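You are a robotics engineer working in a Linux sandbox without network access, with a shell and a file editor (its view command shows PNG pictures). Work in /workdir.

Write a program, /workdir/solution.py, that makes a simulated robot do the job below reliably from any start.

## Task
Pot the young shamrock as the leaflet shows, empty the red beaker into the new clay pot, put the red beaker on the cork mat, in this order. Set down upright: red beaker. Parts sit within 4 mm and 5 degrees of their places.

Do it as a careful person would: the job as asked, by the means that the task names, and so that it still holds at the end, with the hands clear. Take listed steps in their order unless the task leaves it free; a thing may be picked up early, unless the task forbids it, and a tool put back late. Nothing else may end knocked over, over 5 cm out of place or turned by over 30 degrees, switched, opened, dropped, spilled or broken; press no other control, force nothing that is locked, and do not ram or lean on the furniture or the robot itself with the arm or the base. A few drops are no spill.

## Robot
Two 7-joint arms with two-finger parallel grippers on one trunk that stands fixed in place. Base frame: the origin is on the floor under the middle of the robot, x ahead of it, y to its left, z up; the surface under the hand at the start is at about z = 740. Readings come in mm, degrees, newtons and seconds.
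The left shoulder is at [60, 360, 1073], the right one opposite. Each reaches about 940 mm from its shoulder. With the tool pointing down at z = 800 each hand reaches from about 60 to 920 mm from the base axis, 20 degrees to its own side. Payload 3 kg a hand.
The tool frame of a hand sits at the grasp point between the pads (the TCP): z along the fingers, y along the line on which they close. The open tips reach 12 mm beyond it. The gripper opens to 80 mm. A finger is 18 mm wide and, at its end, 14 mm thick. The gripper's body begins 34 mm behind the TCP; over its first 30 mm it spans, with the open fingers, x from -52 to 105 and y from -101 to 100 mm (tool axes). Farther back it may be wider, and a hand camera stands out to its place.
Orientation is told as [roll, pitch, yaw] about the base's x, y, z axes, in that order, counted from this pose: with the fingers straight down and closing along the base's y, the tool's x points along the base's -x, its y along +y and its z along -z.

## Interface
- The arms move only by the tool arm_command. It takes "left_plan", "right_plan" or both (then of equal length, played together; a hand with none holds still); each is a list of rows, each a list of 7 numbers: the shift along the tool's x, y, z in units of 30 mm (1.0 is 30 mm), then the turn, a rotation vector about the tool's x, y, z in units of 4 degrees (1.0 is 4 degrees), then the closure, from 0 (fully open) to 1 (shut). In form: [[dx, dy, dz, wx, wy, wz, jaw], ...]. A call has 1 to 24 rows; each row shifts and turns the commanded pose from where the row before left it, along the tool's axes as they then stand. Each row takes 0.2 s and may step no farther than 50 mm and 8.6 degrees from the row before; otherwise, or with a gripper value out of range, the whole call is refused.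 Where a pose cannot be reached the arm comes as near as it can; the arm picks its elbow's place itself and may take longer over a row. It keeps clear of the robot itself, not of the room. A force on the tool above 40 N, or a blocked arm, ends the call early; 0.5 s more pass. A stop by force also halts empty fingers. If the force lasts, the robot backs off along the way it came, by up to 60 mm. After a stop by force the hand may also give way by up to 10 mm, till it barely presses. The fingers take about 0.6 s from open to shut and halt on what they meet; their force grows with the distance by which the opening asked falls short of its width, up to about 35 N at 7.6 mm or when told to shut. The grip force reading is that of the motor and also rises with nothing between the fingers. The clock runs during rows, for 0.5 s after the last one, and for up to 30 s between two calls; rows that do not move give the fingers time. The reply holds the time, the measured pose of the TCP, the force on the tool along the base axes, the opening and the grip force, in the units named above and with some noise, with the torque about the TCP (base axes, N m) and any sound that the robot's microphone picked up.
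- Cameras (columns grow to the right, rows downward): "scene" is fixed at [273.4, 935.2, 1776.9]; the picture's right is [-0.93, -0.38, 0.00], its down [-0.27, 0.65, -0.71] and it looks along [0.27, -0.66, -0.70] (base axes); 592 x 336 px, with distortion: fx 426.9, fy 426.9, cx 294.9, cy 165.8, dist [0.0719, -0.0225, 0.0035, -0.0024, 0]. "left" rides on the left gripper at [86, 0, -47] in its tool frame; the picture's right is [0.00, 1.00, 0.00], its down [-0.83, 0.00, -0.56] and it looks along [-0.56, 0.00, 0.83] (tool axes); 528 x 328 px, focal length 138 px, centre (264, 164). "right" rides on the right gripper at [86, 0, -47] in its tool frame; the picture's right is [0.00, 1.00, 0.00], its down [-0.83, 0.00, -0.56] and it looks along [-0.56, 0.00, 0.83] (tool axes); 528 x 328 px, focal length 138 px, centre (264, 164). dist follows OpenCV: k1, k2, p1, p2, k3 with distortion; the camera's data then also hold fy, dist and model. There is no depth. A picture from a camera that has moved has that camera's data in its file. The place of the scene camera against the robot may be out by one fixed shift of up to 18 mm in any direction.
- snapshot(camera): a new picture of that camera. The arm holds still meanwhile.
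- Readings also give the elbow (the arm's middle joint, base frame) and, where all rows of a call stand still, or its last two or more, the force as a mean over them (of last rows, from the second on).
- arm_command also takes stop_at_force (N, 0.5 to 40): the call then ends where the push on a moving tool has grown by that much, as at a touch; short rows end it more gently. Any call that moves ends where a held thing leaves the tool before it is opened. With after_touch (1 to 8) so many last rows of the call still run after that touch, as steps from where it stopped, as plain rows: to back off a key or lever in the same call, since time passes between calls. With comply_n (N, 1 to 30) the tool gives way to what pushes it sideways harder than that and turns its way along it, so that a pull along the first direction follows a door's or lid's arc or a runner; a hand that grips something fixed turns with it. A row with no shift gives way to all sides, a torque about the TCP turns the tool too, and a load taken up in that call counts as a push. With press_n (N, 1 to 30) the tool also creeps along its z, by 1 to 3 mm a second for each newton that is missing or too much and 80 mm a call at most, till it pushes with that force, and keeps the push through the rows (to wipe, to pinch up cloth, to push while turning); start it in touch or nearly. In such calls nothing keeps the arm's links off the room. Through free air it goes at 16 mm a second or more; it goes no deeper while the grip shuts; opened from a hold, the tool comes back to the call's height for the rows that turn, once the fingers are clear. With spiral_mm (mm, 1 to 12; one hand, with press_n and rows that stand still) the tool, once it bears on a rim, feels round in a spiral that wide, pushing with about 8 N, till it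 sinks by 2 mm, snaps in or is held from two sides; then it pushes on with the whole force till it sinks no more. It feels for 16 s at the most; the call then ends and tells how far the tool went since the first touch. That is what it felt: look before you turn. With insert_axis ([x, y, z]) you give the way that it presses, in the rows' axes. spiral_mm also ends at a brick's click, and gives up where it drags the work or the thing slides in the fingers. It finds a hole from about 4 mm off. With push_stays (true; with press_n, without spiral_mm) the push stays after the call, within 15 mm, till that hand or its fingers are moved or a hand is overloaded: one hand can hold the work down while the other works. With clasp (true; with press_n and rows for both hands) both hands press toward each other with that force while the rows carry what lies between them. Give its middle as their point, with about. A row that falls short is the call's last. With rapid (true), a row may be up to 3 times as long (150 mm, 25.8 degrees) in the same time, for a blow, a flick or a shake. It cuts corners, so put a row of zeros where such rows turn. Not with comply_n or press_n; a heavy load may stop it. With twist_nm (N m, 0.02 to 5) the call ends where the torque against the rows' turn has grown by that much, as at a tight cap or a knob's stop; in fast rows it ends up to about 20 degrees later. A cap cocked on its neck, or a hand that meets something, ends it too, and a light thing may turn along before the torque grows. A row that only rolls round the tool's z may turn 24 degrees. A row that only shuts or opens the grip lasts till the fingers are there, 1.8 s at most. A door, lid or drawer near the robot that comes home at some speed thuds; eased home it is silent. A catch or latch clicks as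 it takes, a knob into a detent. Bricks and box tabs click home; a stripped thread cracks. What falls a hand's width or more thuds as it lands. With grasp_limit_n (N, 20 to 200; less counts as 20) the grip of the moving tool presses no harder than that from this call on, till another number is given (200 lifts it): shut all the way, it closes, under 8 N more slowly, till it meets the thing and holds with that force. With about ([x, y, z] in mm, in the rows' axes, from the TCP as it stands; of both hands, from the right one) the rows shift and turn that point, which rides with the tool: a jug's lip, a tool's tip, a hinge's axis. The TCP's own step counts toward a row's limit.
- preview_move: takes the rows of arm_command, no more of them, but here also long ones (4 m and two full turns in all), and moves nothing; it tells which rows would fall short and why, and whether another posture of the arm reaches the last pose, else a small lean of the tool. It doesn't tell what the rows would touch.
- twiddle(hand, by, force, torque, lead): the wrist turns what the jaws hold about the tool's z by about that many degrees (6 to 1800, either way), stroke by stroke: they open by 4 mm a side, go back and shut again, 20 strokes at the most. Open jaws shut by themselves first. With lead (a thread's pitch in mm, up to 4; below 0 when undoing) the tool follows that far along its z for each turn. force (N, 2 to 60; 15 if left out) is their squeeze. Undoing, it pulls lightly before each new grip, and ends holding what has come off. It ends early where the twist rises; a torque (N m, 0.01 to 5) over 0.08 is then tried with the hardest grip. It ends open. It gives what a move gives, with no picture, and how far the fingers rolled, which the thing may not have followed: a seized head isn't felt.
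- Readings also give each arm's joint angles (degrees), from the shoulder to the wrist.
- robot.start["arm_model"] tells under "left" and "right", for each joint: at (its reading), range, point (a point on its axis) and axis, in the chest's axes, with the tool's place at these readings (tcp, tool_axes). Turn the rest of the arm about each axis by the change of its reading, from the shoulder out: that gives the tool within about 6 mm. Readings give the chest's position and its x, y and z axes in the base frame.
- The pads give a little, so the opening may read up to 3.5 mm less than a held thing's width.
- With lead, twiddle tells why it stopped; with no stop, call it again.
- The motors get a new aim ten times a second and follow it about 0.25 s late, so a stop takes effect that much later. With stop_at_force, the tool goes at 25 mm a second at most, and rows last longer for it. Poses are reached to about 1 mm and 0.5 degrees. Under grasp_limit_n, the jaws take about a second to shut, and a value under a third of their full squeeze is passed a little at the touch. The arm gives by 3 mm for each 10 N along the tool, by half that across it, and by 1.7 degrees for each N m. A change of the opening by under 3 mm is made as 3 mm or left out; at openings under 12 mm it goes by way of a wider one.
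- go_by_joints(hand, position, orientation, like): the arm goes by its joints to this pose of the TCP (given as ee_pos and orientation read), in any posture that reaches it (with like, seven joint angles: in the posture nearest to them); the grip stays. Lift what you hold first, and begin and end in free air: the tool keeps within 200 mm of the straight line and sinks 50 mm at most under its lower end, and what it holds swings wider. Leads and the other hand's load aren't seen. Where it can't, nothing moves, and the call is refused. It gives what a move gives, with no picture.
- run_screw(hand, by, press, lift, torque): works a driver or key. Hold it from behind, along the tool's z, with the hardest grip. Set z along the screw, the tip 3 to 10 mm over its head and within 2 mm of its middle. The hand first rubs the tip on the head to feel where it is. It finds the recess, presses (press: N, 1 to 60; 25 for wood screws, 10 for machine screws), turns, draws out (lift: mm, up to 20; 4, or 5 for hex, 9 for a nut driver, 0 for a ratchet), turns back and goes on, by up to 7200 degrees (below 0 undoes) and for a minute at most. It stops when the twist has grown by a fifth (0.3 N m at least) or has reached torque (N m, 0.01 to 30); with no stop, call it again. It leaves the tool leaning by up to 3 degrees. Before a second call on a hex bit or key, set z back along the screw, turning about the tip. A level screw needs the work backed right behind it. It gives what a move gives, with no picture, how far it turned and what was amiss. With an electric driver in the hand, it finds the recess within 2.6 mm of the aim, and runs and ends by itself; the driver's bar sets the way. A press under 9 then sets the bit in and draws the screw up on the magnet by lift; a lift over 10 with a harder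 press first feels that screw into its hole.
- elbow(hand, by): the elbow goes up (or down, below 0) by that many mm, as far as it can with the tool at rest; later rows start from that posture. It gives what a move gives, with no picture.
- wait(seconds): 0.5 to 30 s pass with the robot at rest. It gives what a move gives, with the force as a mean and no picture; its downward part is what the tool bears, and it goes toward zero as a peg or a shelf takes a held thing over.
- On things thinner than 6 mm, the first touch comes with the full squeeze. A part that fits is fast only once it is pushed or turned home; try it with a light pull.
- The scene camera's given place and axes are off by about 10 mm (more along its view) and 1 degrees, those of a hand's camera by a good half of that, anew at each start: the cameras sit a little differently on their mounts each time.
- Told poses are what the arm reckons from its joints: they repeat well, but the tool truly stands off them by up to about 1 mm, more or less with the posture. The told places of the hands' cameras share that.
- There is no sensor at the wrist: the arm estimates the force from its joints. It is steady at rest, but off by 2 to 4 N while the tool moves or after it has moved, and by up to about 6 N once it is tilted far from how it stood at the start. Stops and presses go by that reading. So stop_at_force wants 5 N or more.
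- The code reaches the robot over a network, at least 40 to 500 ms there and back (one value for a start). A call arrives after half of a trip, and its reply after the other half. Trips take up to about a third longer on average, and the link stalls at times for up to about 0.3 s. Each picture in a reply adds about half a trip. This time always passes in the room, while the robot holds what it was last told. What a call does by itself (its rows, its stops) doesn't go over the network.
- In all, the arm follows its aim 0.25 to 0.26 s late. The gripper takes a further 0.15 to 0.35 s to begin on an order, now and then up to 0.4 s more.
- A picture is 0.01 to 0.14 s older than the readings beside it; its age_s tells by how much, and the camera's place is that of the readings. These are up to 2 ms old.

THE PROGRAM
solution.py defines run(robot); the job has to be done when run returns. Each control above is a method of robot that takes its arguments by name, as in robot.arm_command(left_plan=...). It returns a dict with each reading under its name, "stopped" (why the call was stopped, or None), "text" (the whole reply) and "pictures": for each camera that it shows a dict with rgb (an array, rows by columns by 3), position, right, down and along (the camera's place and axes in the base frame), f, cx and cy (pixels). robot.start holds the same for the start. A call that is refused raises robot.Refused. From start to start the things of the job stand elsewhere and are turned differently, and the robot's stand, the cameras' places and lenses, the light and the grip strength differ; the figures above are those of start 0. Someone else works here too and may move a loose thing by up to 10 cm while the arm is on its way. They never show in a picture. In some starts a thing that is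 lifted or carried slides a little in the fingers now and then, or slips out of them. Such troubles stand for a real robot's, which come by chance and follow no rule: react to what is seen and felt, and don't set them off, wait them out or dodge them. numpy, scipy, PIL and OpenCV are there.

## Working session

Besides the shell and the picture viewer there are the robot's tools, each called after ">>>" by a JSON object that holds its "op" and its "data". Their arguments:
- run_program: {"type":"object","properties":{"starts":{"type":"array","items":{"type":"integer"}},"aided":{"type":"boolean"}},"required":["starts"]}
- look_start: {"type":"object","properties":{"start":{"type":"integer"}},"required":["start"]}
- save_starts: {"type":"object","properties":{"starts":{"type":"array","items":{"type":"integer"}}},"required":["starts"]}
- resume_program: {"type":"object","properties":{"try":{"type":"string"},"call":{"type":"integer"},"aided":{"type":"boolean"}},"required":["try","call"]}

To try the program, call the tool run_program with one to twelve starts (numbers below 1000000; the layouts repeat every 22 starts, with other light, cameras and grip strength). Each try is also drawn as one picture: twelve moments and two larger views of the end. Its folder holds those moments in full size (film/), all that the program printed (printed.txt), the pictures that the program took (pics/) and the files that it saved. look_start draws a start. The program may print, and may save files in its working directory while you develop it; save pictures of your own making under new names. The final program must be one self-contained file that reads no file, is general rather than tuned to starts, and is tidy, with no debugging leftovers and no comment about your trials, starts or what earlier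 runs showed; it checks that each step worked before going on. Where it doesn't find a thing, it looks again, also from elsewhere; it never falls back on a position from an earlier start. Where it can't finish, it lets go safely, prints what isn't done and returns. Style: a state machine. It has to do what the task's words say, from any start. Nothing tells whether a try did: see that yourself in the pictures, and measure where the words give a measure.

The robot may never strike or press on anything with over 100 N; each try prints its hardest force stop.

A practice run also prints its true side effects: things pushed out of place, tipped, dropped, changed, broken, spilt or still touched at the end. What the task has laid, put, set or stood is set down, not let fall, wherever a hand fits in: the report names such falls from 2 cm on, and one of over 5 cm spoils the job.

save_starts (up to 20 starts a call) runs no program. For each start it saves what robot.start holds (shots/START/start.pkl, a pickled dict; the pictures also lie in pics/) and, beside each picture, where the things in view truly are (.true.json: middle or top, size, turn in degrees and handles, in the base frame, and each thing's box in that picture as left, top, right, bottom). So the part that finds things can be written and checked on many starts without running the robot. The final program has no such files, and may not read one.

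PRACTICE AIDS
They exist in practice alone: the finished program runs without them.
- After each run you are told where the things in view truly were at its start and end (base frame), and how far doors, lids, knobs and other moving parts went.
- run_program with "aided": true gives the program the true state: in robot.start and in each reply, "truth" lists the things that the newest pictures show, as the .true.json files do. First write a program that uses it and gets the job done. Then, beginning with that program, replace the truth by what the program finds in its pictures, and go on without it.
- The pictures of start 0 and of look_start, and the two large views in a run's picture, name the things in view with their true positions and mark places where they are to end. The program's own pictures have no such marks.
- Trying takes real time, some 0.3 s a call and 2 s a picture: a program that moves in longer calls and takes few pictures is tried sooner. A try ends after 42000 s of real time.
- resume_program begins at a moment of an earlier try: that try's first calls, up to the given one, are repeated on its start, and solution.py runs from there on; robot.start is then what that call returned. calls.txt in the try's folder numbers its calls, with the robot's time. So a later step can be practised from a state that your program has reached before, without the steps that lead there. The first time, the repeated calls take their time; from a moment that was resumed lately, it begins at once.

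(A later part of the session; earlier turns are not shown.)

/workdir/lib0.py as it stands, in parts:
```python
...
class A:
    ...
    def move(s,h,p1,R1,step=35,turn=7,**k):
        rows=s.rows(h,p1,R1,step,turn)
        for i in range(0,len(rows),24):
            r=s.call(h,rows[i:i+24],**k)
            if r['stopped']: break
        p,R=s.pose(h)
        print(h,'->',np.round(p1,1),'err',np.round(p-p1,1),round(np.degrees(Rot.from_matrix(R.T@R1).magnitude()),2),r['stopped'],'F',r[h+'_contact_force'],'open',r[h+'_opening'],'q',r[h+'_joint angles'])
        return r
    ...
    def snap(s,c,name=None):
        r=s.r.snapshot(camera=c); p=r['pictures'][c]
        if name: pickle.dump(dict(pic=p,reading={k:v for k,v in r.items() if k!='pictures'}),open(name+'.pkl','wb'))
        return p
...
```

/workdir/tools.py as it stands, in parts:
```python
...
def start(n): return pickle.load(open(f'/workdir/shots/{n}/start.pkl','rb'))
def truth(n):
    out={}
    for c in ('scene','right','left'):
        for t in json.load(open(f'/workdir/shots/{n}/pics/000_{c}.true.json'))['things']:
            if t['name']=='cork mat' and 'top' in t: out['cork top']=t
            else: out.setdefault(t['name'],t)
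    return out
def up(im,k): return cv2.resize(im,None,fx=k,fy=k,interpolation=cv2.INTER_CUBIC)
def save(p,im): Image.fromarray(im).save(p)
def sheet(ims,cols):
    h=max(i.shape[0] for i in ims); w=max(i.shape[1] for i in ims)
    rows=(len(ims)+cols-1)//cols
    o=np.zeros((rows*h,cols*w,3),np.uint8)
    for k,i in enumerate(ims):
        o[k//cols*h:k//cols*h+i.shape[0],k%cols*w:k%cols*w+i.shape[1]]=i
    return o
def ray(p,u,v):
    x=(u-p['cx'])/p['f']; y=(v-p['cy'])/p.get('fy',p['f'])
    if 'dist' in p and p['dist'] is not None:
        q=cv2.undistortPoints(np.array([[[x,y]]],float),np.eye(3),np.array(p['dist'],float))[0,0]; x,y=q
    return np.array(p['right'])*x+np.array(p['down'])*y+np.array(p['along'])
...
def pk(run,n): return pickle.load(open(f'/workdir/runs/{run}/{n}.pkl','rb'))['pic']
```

View /workdir/tmp/a.png

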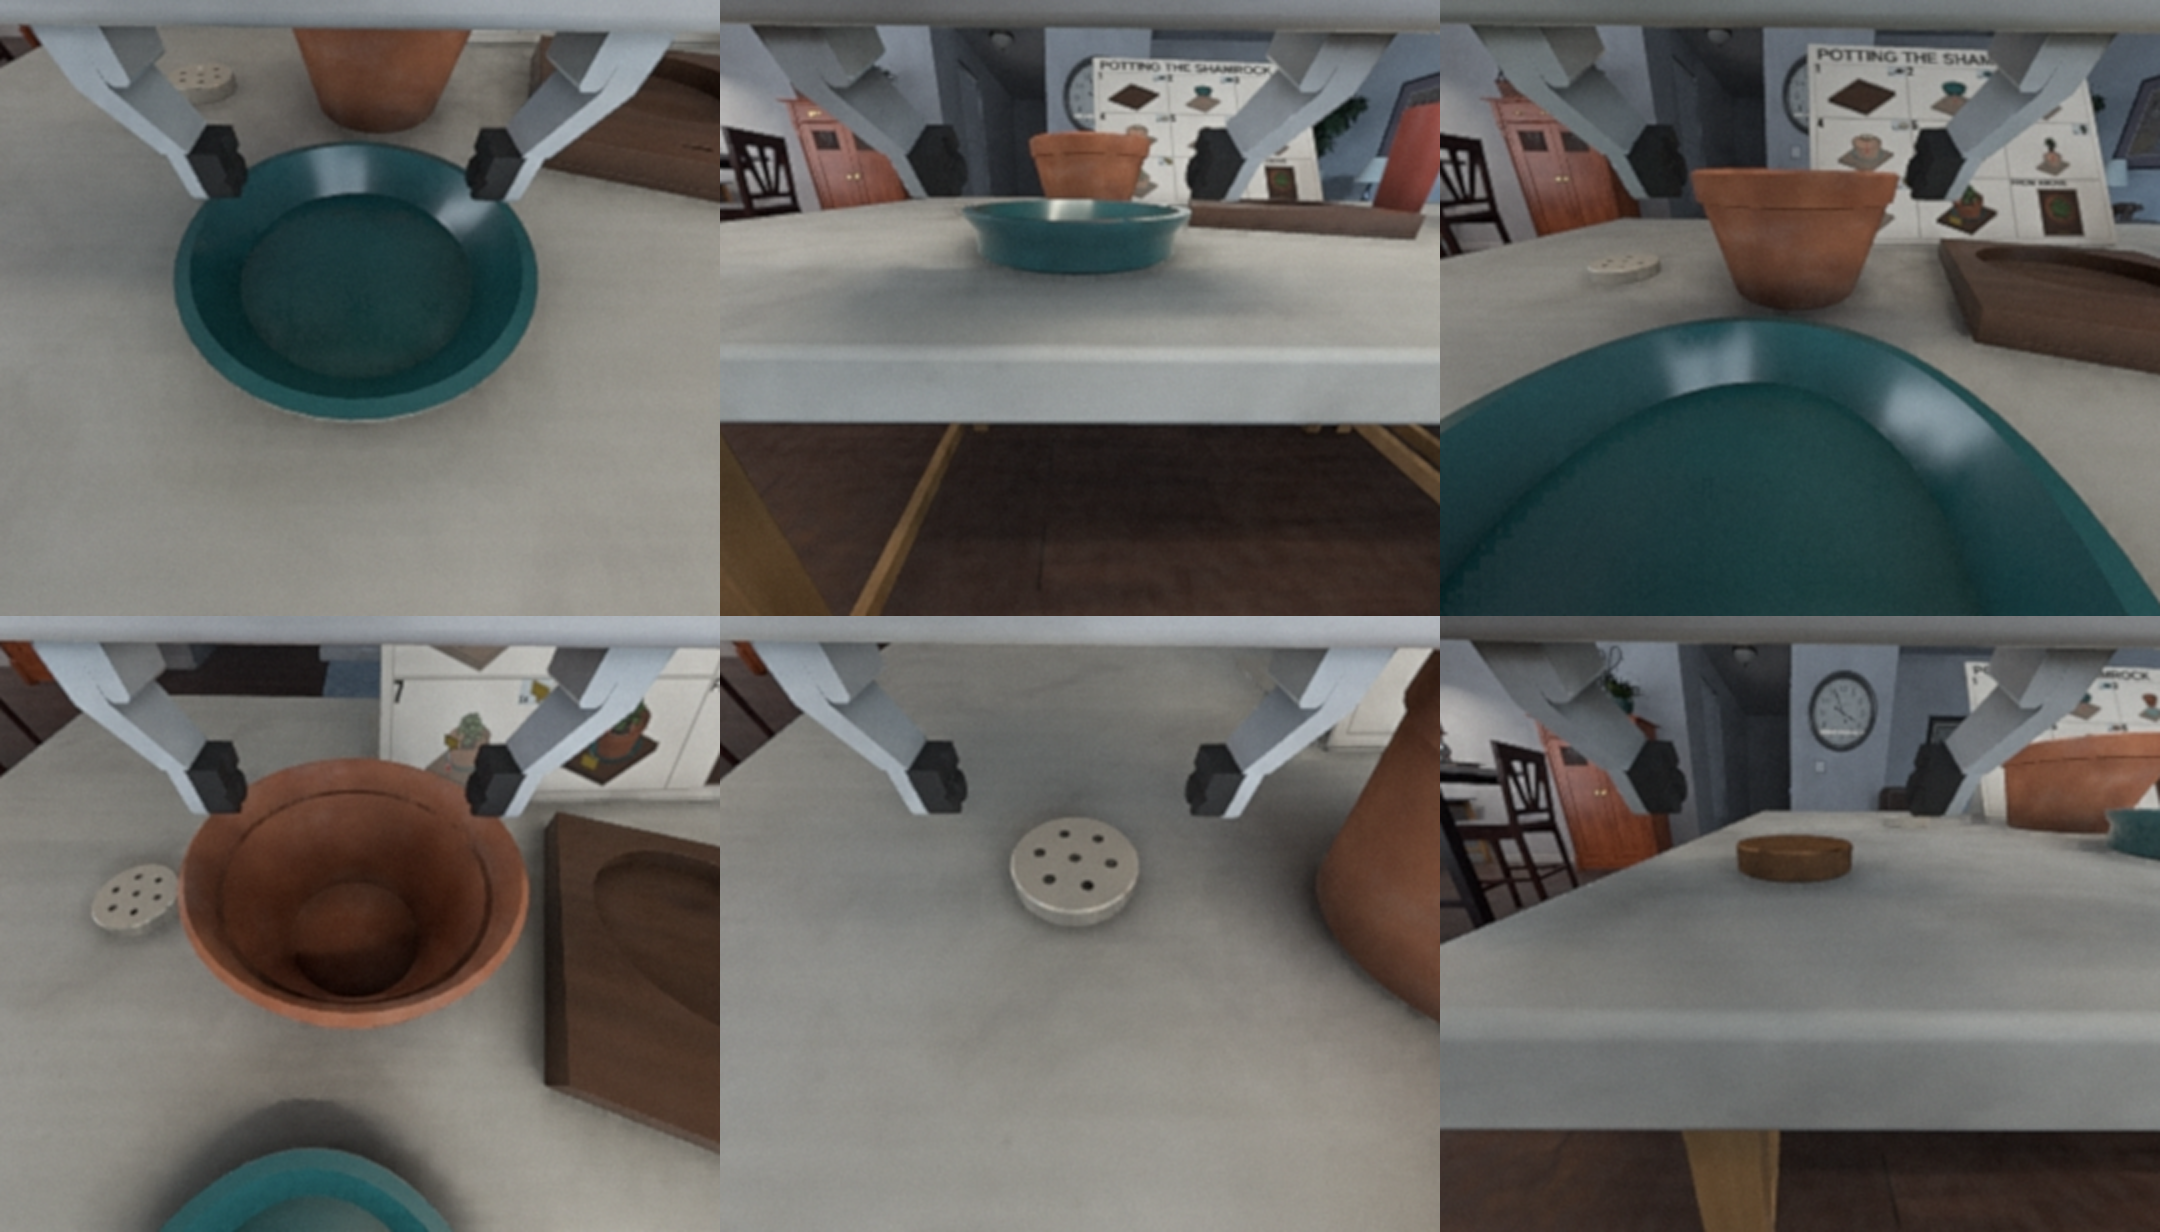

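View /workdir/tmp/b.png

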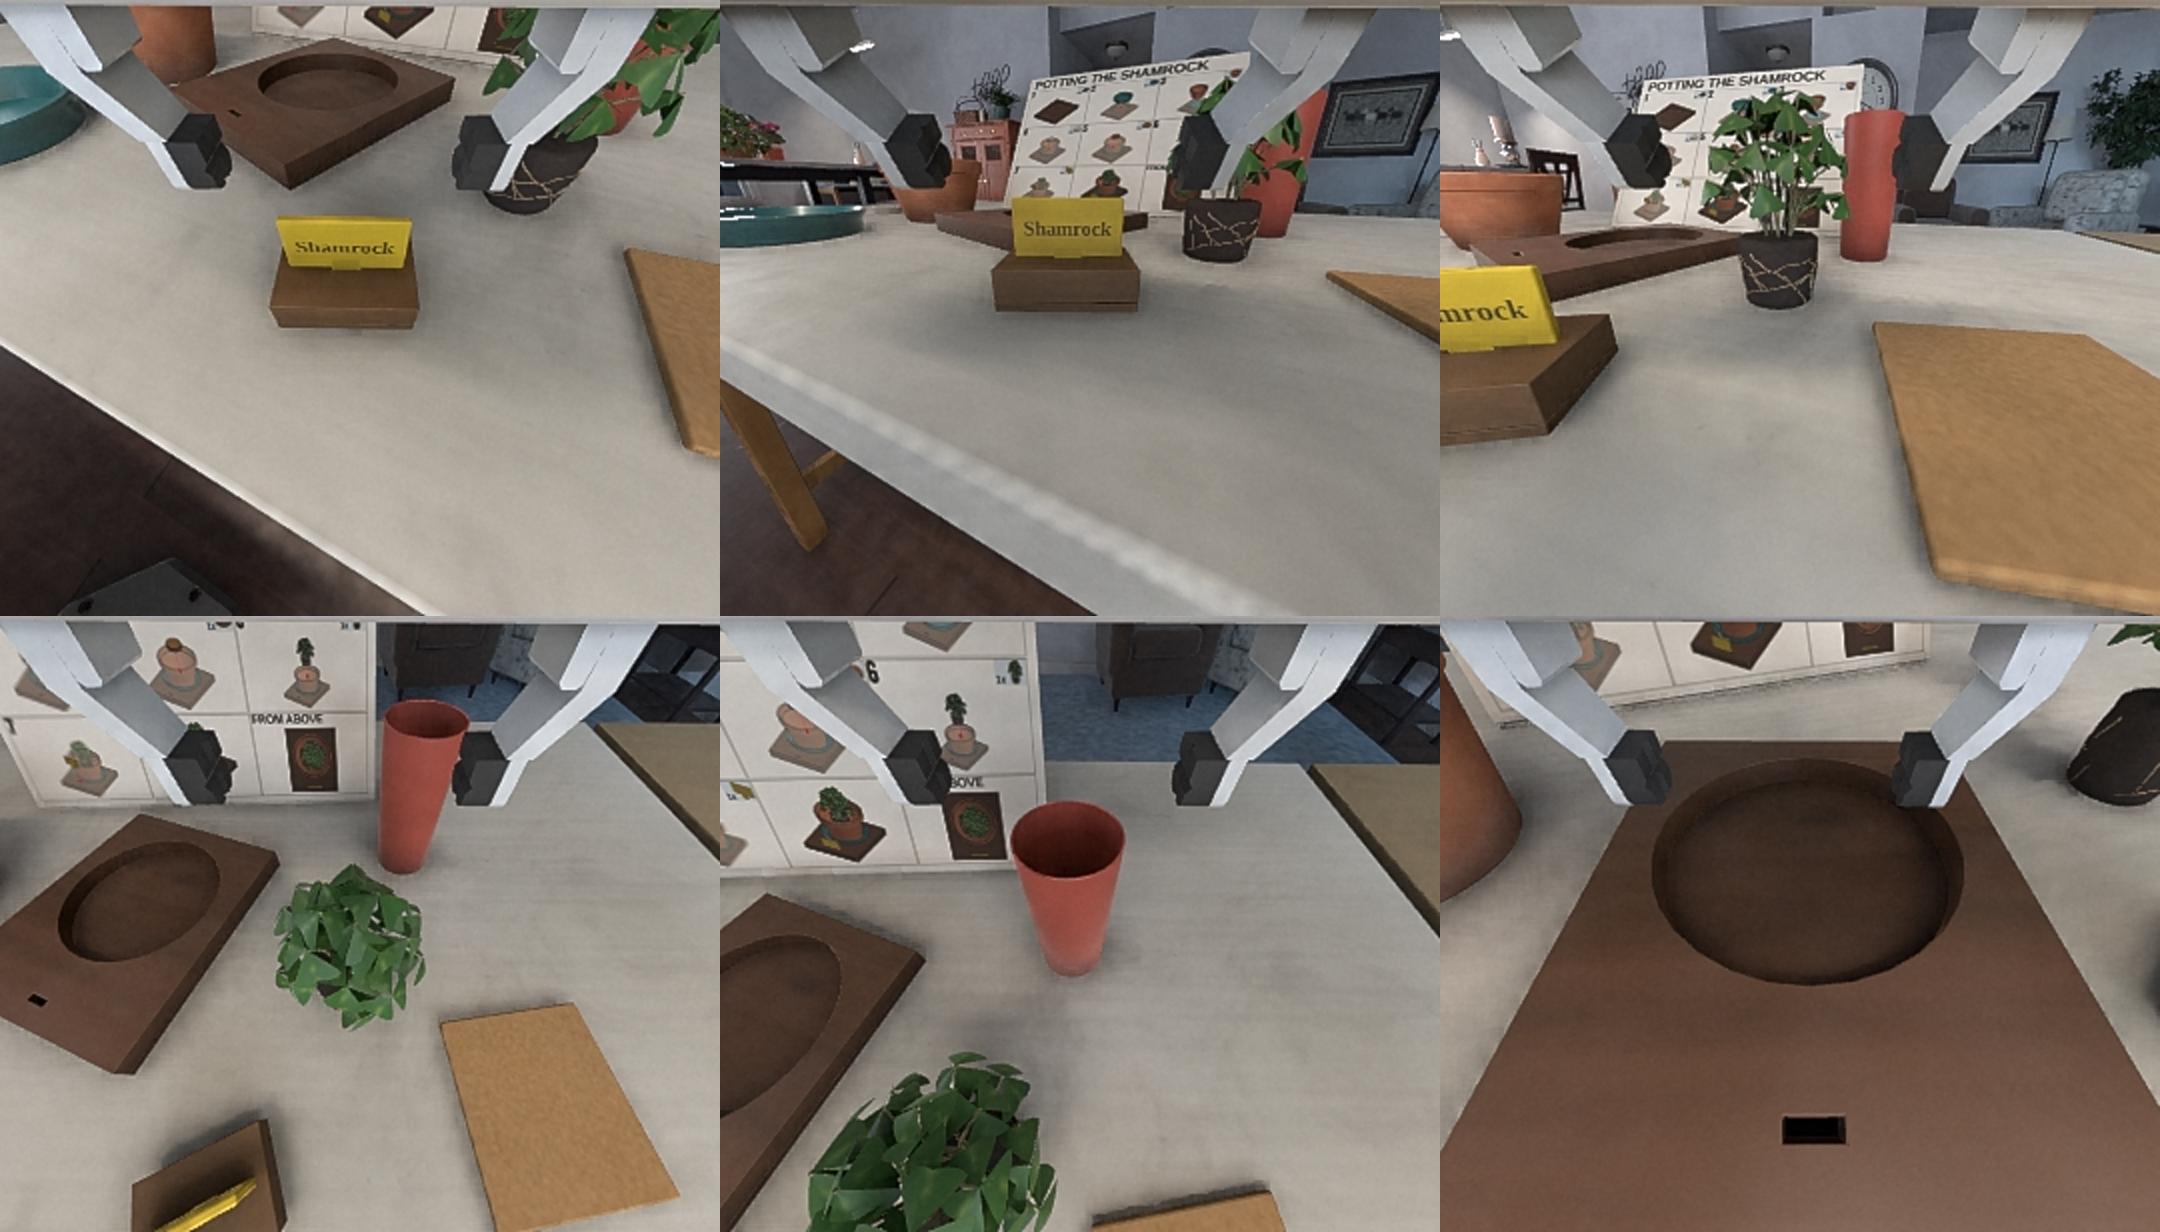

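```bash
cd /workdir; cat > measure.py <<'E'
from tools import *
from scipy.optimize import least_squares
from scipy.spatial.transform import Rotation as Rot
from scipy.ndimage import map_coordinates, gaussian_filter
def proj(p,X,d=np.zeros(6)):
    R=np.array([p['right'],p['down'],p['along']]).T; o=np.array(p['position'])+R@d[:3]; R=R@Rot.from_rotvec(np.radians(d[3:])).as_matrix()
    c=(X-o)@R; return c[:,:2]/c[:,2:]*p['f']+[p['cx'],p['cy']]
def circ(c,r,z,a0=0,a1=360,n=60):
    a=np.radians(np.linspace(a0,a1,n)); return np.c_[c[0]+r*np.cos(a),c[1]+r*np.sin(a),np.full(n,z)]
def draw(p,curves,d=np.zeros(6),k=4,box=None):
    im=up(np.clip((p['rgb']/255.)**0.7*255,0,255).astype(np.uint8),k).copy()
    for X in curves:
        for u in proj(p,X,d): cv2.circle(im,(int(round((u[0]+.5)*k-.5)),int(round((u[1]+.5)*k-.5))),1,(255,255,0),-1)
    if box: im=im[box[1]*k:box[3]*k,box[0]*k:box[2]*k]
    return np.ascontiguousarray(im[::-1,::-1])
E
python3 -c "
from measure import *
r='004_start0'
def rz(p,c,X,Y1,Y2):
    # tile coordinates of far and near point of a circle
    o=np.array(p['position']); out=[]
    for Y in (Y1,Y2):
        d=ray(p,527-(84+(X+.5)/2-.5),327-(20+(Y+.5)/2-.5)); out.append(d[0]/d[2])
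    z=o[2]+(c[0]-o[0])/((out[0]+out[1])/2); return round(abs((z-o[2])*(out[0]-out[1])/2),1),round(z,1)
p=pk(r,'saucer_top'); c=(638,170)
print(rz(p,c,356,142,420),rz(p,c,356,147,399),rz(p,c,356,195,378))
p=pk(r,'pot_top'); c=(815,155)
print(rz(p,c,356,758-616,1028-616),rz(p,c,356,791-616,1005-616),rz(p,c,356,882-616,996-616))
S=[circ((638,170),*a) for a in [(71.5,767),(65,767),(50,746),(62,740)]]
P=[circ((815,155),*a) for a in [(71,826),(66,826),(68,810),(60,810),(31,747),(42,740)]]
save('tmp/a.png',sheet([draw(pk(r,'saucer_top'),S,box=(150,80,380,250)),draw(pk(r,'saucer_side'),S,k=6,box=(180,140,340,240)),draw(pk(r,'pot_top'),P,box=(150,80,380,250)),draw(pk(r,'pot_side'),P,k=6,box=(190,130,340,240))],2))
"
```

```text
(np.float64(71.7), np.float64(762.8)) (np.float64(66.2), np.float64(762.9)) (np.float64(53.9), np.float64(740.5))
(np.float64(71.7), np.float64(821.9)) (np.float64(61.8), np.float64(807.4)) (np.float64(41.5), np.float64(745.8))
```

View /workdir/tmp/a.png

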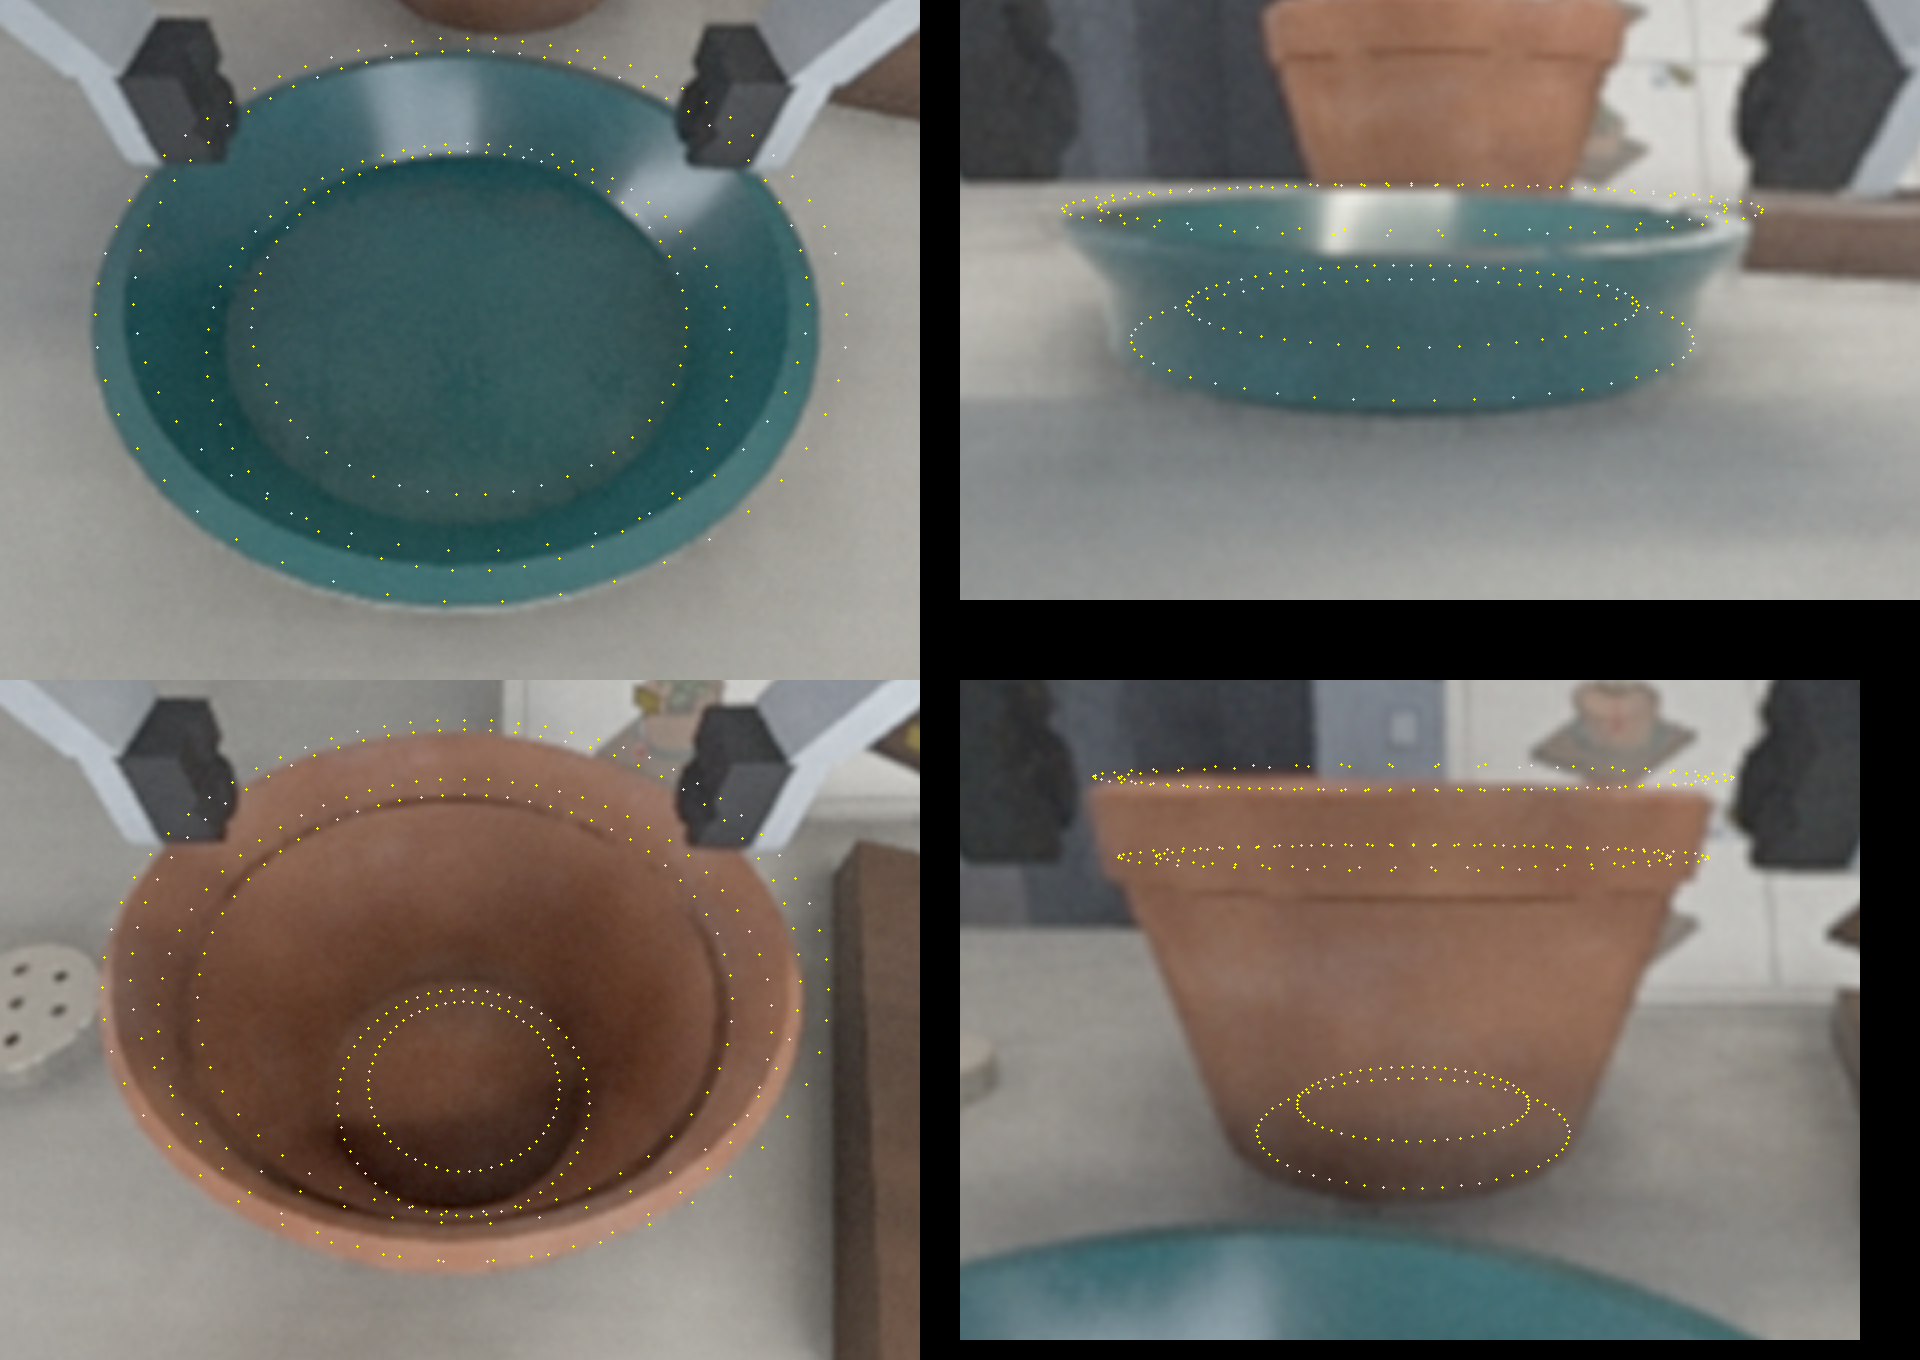

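```bash
cd /workdir; cat > kin.py <<'E'
import numpy as np
from scipy.spatial.transform import Rotation as Rot
R0=np.diag([-1.,1,-1])
def ori(r=0,p=0,y=0): return Rot.from_euler('xyz',[r,p,y],degrees=True).as_matrix()@R0
class Chain:
    def __init__(s,m,chest,axes):
        C=np.array(axes,float).T; o=np.array(chest,float)
        s.at=np.radians(m['at']); s.lo,s.hi=np.radians(m['range']).T
        s.pt=np.array(m['point'])@C.T+o; s.ax=np.array(m['axis'])@C.T; s.ax/=np.linalg.norm(s.ax,axis=1)[:,None]
        s.tcp=C@m['tcp']+o; s.R=C@np.array(m['tool_axes']).T
        s.K=np.array([np.cross(np.eye(3),a) for a in s.ax]); s.K2=s.K@s.K
    def fk(s,q):
        n=len(q); R=np.tile(np.eye(3),(n,1,1)); t=np.zeros((n,3)); P=np.empty((n,7,3)); A=np.empty((n,7,3))
        for j in range(7):
            P[:,j]=R@s.pt[j]+t; A[:,j]=R@s.ax[j]; d=(q[:,j]-s.at[j])[:,None,None]
            R=R@(np.eye(3)+np.sin(d)*s.K[j]+(1-np.cos(d))*s.K2[j]); t=P[:,j]-R@s.pt[j]
        return R@s.tcp+t,R@s.R,P,A
    def ik(s,q,p,R,it=40,margin=3):
        q=q.copy(); m=np.radians(margin)
        for _ in range(it):
            p0,Ra,P,A=s.fk(q)
            e=np.c_[(p-p0)/300,Rot.from_matrix(R@Ra.transpose(0,2,1)).as_rotvec()]
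            e*=np.minimum(1,.3/np.maximum(np.linalg.norm(e,axis=1),1e-9))[:,None]
            J=np.concatenate([np.cross(A,p0[:,None]-P)/300,A],2)
            dq=(J@np.linalg.solve(J.transpose(0,2,1)@J+2e-3*np.eye(6),e[...,None]))[...,0]
            q=np.clip(q+dq,s.lo+m,s.hi-m)
        p0,Ra,_,_=s.fk(q)
        return q,np.linalg.norm(p-p0,axis=1)+200*Rot.from_matrix(R@Ra.transpose(0,2,1)).magnitude()
E
python3 -c "
from kin import *; from tools import *
import time
s=start(0)
ch={h:Chain(s['arm_model'][h],s['chest position'],s['chest axes']) for h in ('left','right')}
for q in ([13.1, 59.0, 3.7, 57.6, -3.4, 63.5, 16.6],[36.5, 36.5, -38.9, 130.8, 136.6, 23.4, -123.4]):
    p,R,_,_=ch['left'].fk(np.radians([q])); print(p,Rot.from_matrix(R[0]@R0).as_euler('xyz',degrees=True))
c=ch['right']
t=time.time()
for z in (750,800,850,900,950,1000):
  out=[]
  for pitch in (0,5,10,15,20,30,45):
    x=np.arange(700,1050,2.); n=len(x)
    q,e=c.ik(np.tile(np.radians([0,40,0,80,0,60,0]),(n,1)),np.c_[x+60,np.full(n,-360),np.full(n,z)],np.tile(ori(0,-pitch,0),(n,1,1)),60)
    ok=(e<.3)&(q[:,3]>np.radians(30)); out.append(x[ok].max())
  print(z,out)
print(time.time()-t)
for n in range(22):
    t=truth(n); st=t['wooden pot stand']; y=np.radians(st['yaw']); ctr=np.array(st['centre'][:2])+16*np.array([-np.sin(y),np.cos(y)])
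    d=lambda p:'%4d/%4d'%(np.hypot(p[0]-60,p[1]-360),np.hypot(p[0]-60,p[1]+360))
    print(n,'stand',d(ctr),' '.join(k.split()[-2][:5]+' '+d(t[k]['centre']) for k in ['glazed saucer','new clay pot','drainage disc','coir disc','young shamrock','red beaker']))
"
```

```text
[[814.06822753 154.47600286 860.38521921]] [-0.13004752  0.04747585  0.07499273]
[[575.13679715 444.98683447 780.76346075]] [  0.07322503 -35.18604987  -0.18574166]
750 [np.float64(796.0), np.float64(812.0), np.float64(828.0), np.float64(842.0), np.float64(854.0), np.float64(872.0), np.float64(886.0)]
800 [np.float64(802.0), np.float64(820.0), np.float64(836.0), np.float64(850.0), np.float64(864.0), np.float64(884.0), np.float64(902.0)]
850 [np.float64(806.0), np.float64(824.0), np.float64(840.0), np.float64(856.0), np.float64(870.0), np.float64(892.0), np.float64(912.0)]
900 [np.float64(806.0), np.float64(824.0), np.float64(840.0), np.float64(856.0), np.float64(872.0), np.float64(896.0), np.float64(922.0)]
950 [np.float64(800.0), np.float64(820.0), np.float64(838.0), np.float64(854.0), np.float64(870.0), np.float64(898.0), np.float64(926.0)]
1000 [np.float64(794.0), np.float64(812.0), np.float64(832.0), np.float64(848.0), np.float64(866.0), np.float64(894.0), np.float64(926.0)]
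2.5797781944274902
0 stand  866/ 808 glaze  608/ 784 clay  782/ 913 drain  783/1028 coir  559/ 976 young  916/ 683 red 1058/ 819
1 stand  876/ 828 glaze  587/ 709 clay  782/ 949 drain  536/ 842 coir  720/1004 young  945/ 756 red 1054/ 782
2 stand  789/ 831 glaze  573/ 862 clay  797/1093 drain  520/ 971 coir  647/1069 young  903/ 773 red 1042/ 723
3 stand  775/ 793 glaze  585/ 856 clay  800/ 997 drain  726/1078 coir  559/ 968 young  991/ 613 red  869/ 719
4 stand  703/ 752 glaze  597/ 863 clay  794/1096 drain  528/ 954 coir  658/1012 young  960/ 686 red  894/ 753
5 stand  894/ 830 glaze  557/ 809 clay  708/ 957 drain  530/ 915 coir  687/1058 young  667/ 666 red 1049/ 804
6 stand  874/ 746 glaze  569/ 710 clay  797/ 905 drain  687/ 596 coir  742/1037 young 1032/ 793 red 1097/ 723
7 stand  820/ 836 glaze  699/1036 clay  687/ 891 drain  606/ 707 coir  571/1019 young  934/ 806 red  967/ 604
8 stand  740/ 664 glaze  797/1031 clay  600/ 788 drain  797/ 863 coir  885/ 864 young  973/ 871 red  892/ 653
9 stand  642/ 670 glaze  578/ 802 clay  781/ 961 drain  656/ 962 coir  824/1088 young  740/ 816 red  961/ 691
10 stand  883/ 800 glaze  563/ 829 clay  759/ 987 drain  539/ 925 coir  786/1120 young  991/ 722 red  663/ 570
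11 stand  879/ 827 glaze  602/ 758 clay  799/ 931 drain  588/ 929 coir  493/ 890 young  966/ 717 red 1042/ 719
12 stand  732/ 764 glaze  627/ 915 clay  794/1023 drain  540/ 966 coir  688/1101 young  922/ 752 red  985/ 710
13 stand  926/ 784 glaze  618/ 729 clay  833/ 862 drain  598/ 870 coir  812/1036 young 1011/ 702 red 1171/ 803
14 stand  828/ 787 glaze  584/ 763 clay  778/ 905 drain  551/ 884 coir  776/1026 young  945/ 778 red 1006/ 740
15 stand  888/ 814 glaze  577/ 756 clay  797/ 921 drain  696/ 973 coir  570/ 937 young 1004/ 744 red 1035/ 703
16 stand  887/ 780 glaze  603/ 764 clay  821/ 895 drain  541/ 861 coir  798/1006 young  770/ 580 red 1035/ 804
17 stand  820/ 799 glaze  602/ 831 clay  808/1050 drain  591/1011 coir  743/ 879 young  921/ 789 red  637/ 614
18 stand  983/ 772 glaze  629/ 734 clay  834/ 890 drain  714/1052 coir  581/ 844 young  797/ 513 red  693/ 593
19 stand  773/ 814 glaze  526/ 829 clay  747/ 974 drain  517/ 971 coir  861/1160 young 1014/ 825 red  894/ 711
20 stand  774/ 790 glaze  583/ 826 clay  788/ 999 drain  508/ 917 coir  636/ 984 young  921/ 795 red  887/ 669
21 stand  838/ 775 glaze  630/ 789 clay  796/ 957 drain  535/ 844 coir  845/1119 young  993/ 719 red  907/ 695
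```

```bash
cd /workdir; cat lib0.py > solution.py; cat >> solution.py <<'E'
import io,contextlib
def run(robot):
    a=A(robot); h='right'
    def q(*x,**k):
        with contextlib.redirect_stdout(io.StringIO()): return a.move(*x,**k)
    q('left',[450,450,1150],ori())
    for yaw,x0,ds in ((0,440,(-6,10,25,32,36,40,45,55,70,85,100,120)),(90,395,(-8,0,8,16,24,31,37,50)),(179,390,(10,20,25,30,33,38,50,65))):
        q(h,[400,-480,900],ori(0,0,yaw))
        out=[]
        for d in ds:
            q(h,[x0,-480,740-d],ori(0,0,yaw))
            r=q(h,[520,-480,740-d],ori(0,0,yaw),step=8,stop_at_force=6)
            p=r['right_ee_pos']; out.append((round(740-p[2],1),p[0],r['right_contact_force'][0]))
            q(h,[x0,-480,740-d],ori(0,0,yaw))
        print(yaw,out)
        q(h,[x0,-480,900],ori(0,0,yaw))
    print(r['text'][:300])
    q(h,[600,-100,1000],ori(0,0,90)); q(h,[600,-100,1000],ori(0,0,0))
    q('left',[600,200,1080],ori(0,-10,-90)); a.snap('left','hand_side')
    q('left',[450,450,1150],ori())
    q(h,[700,-200,1000],ori(0,-10,0))
    q(h,[915,-312,930],ori(0,-20,0)); a.snap(h,'beaker0')
    q(h,[800,-312,960],ori(0,0,0))
    q(h,[800,-312,960],ori(0,0,90))
    q(h,[830,-312,960],ori(0,0,179))
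    q(h,[815,-312,900],ori(0,0,179)); a.snap(h,'beaker1')
    q(h,[815,-312,1000],ori(0,0,179))
E
```

```text
(no output)
```

>>> {"op": "run_program", "data": {"starts": [0]}}

```text
start 0: the program ran to its end; ended at 184 s after 105 calls; force stops 1, the hardest at 40 N; side effects: none; picture: runs/005_start0/film.png
truly, at the start (base frame, mm): wooden pot stand middle [799.0, -62.0, 750.0], turned -110.0 degrees; yellow name label middle [611.0, -185.0, 769.0], turned -66.0 degrees; glazed saucer middle [638.0, 170.0, 753.0], turned -9.0 degrees; new clay pot middle [815.0, 155.0, 783.0], turned -90.0 degrees; drainage disc middle [842.0, 308.0, 746.0], turned -101.0 degrees; coir disc middle [613.0, 445.0, 747.0], turned 102.0 degrees; young shamrock middle [736.0, -259.0, 763.0], turned -36.0 degrees; red beaker middle [878.0, -312.0, 810.0], turned -62.0 degrees; cork mat top [658.0, -388.0, 745.0], turned 8.0 degrees; fourth young leaf tuft middle [711.0, -267.0, 836.0], turned to 0.0 degrees (shut -45.0, open 60.0); third young leaf tuft middle [720.0, -239.0, 838.0], turned to 0.0 degrees (shut -45.0, open 60.0); fifth young leaf tuft middle [735.0, -287.0, 834.0], turned to 0.0 degrees (shut -45.0, open 60.0); second young leaf tuft middle [752.0, -237.0, 834.0], turned to 0.0 degrees (shut -45.0, open 60.0); first young leaf tuft middle [764.0, -270.0, 830.0], turned to 0.0 degrees (shut -45.0, open 60.0); little label block middle [611.0, -185.0, 750.0], turned -66.0 degrees; cork mat middle [658.0, -388.0, 743.0], turned 8.0 degrees
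truly, at the end (base frame, mm): wooden pot stand middle [799.0, -62.0, 750.0], turned -110.0 degrees; yellow name label middle [611.0, -185.0, 769.0], turned -66.0 degrees; glazed saucer middle [638.0, 170.0, 753.0], turned -9.0 degrees; new clay pot middle [815.0, 155.0, 783.0], turned -90.0 degrees; drainage disc middle [842.0, 308.0, 746.0], turned -101.0 degrees; coir disc middle [613.0, 445.0, 747.0], turned 102.0 degrees; young shamrock middle [736.0, -259.0, 763.0], turned -36.0 degrees; red beaker middle [878.0, -312.0, 810.0], turned -62.0 degrees; cork mat top [658.0, -388.0, 745.0], turned 8.0 degrees; first young leaf tuft middle [764.0, -270.0, 830.0], turned to 0.0 degrees (shut -45.0, open 60.0); fifth young leaf tuft middle [735.0, -287.0, 834.0], turned to 0.0 degrees (shut -45.0, open 60.0); second young leaf tuft middle [752.0, -237.0, 834.0], turned to 0.0 degrees (shut -45.0, open 60.0); fourth young leaf tuft middle [711.0, -267.0, 836.0], turned to 0.0 degrees (shut -45.0, open 60.0); third young leaf tuft middle [720.0, -239.0, 838.0], turned to 0.0 degrees (shut -45.0, open 60.0); cork mat middle [658.0, -388.0, 743.0], turned 8.0 degrees; little label block middle [611.0, -185.0, 750.0], turned -66.0 degrees
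truly, parts that move: fourth young leaf tuft turns from -45 (shut) to 60 (open) degrees: 0 at the start, 0 to 0 on the way, 0 at the end; third young leaf tuft turns from -45 (shut) to 60 (open) degrees: 0 at the start, 0 to 0 on the way, 0 at the end; fifth young leaf tuft turns from -45 (shut) to 60 (open) degrees: 0 at the start, 0 to 0 on the way, 0 at the end; second young leaf tuft turns from -45 (shut) to 60 (open) degrees: 0 at the start, 0 to 0 on the way, 0 at the end; first young leaf tuft turns from -45 (shut) to 60 (open) degrees: 0 at the start, 0 to 0 on the way, 0 at the end
0 [(-6.5, 501.0, -2.0), (10.4, 500.7, -2.8), (25.4, 499.3, -1.9), (32.2, 499.5, 0.6), (35.9, 493.2, -1.3), (40.4, 492.0, -0.7), (45.0, 457.6, 0.1), (55.2, 458.0, -1.0), (70.1, 457.9, 0.0), (85.2, 457.4, -1.8), (100.4, 457.7, -0.2), (119.7, 466.2, -0.7)]
90 [(-8.5, 455.7, -1.3), (0.4, 455.5, -3.6), (8.2, 452.8, -1.1), (16.7, 448.0, -1.4), (24.7, 444.9, -1.3), (31.3, 444.7, -1.7), (36.8, 414.0, -0.5), (50.8, 409.5, -2.9)]
179 [(10.1, 499.2, -0.9), (20.9, 498.8, -0.2), (25.6, 498.5, -0.4), (30.5, 498.3, -2.4), (33.5, 498.8, -1.4), (39.1, 491.0, 0.1), (50.1, 413.9, -2.0), (64.6, 403.0, -1.8)]
time_s: 154.6
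left_ee_pos: [449.5, 450.0, 1149.7]
left_orientation: [0.0, 0.0, 0.0]
left_contact_force: [0.5, 1.9, 0.8]
left_wrist_torque: [-0.09, 0.18, -0.05]
left_opening: 80.1
left_grasp_force: 0.0
left_joint angles: [4.0, -29.8, -14.2, 135.6, -7.3, 73.5, -6.3]
left_elbow: [-26.1, 386.0, 1387.0]
```

```bash
cd /workdir; grep -v "arm_command$" runs/005_start0/calls.txt | head; python3 -c "
from tools import *
r='005_start0'
f=lambda n:up((255*(pk(r,n)['rgb'][::-1,::-1][:,84:444]/255.)**.7).astype(np.uint8),2)
save('tmp/a.png',sheet([f(n) for n in 'hand_side beaker0 beaker1'.split()],3))
"
```

```text
95 167.1 s snapshot
99 174.3 s snapshot
104 183.1 s snapshot
```

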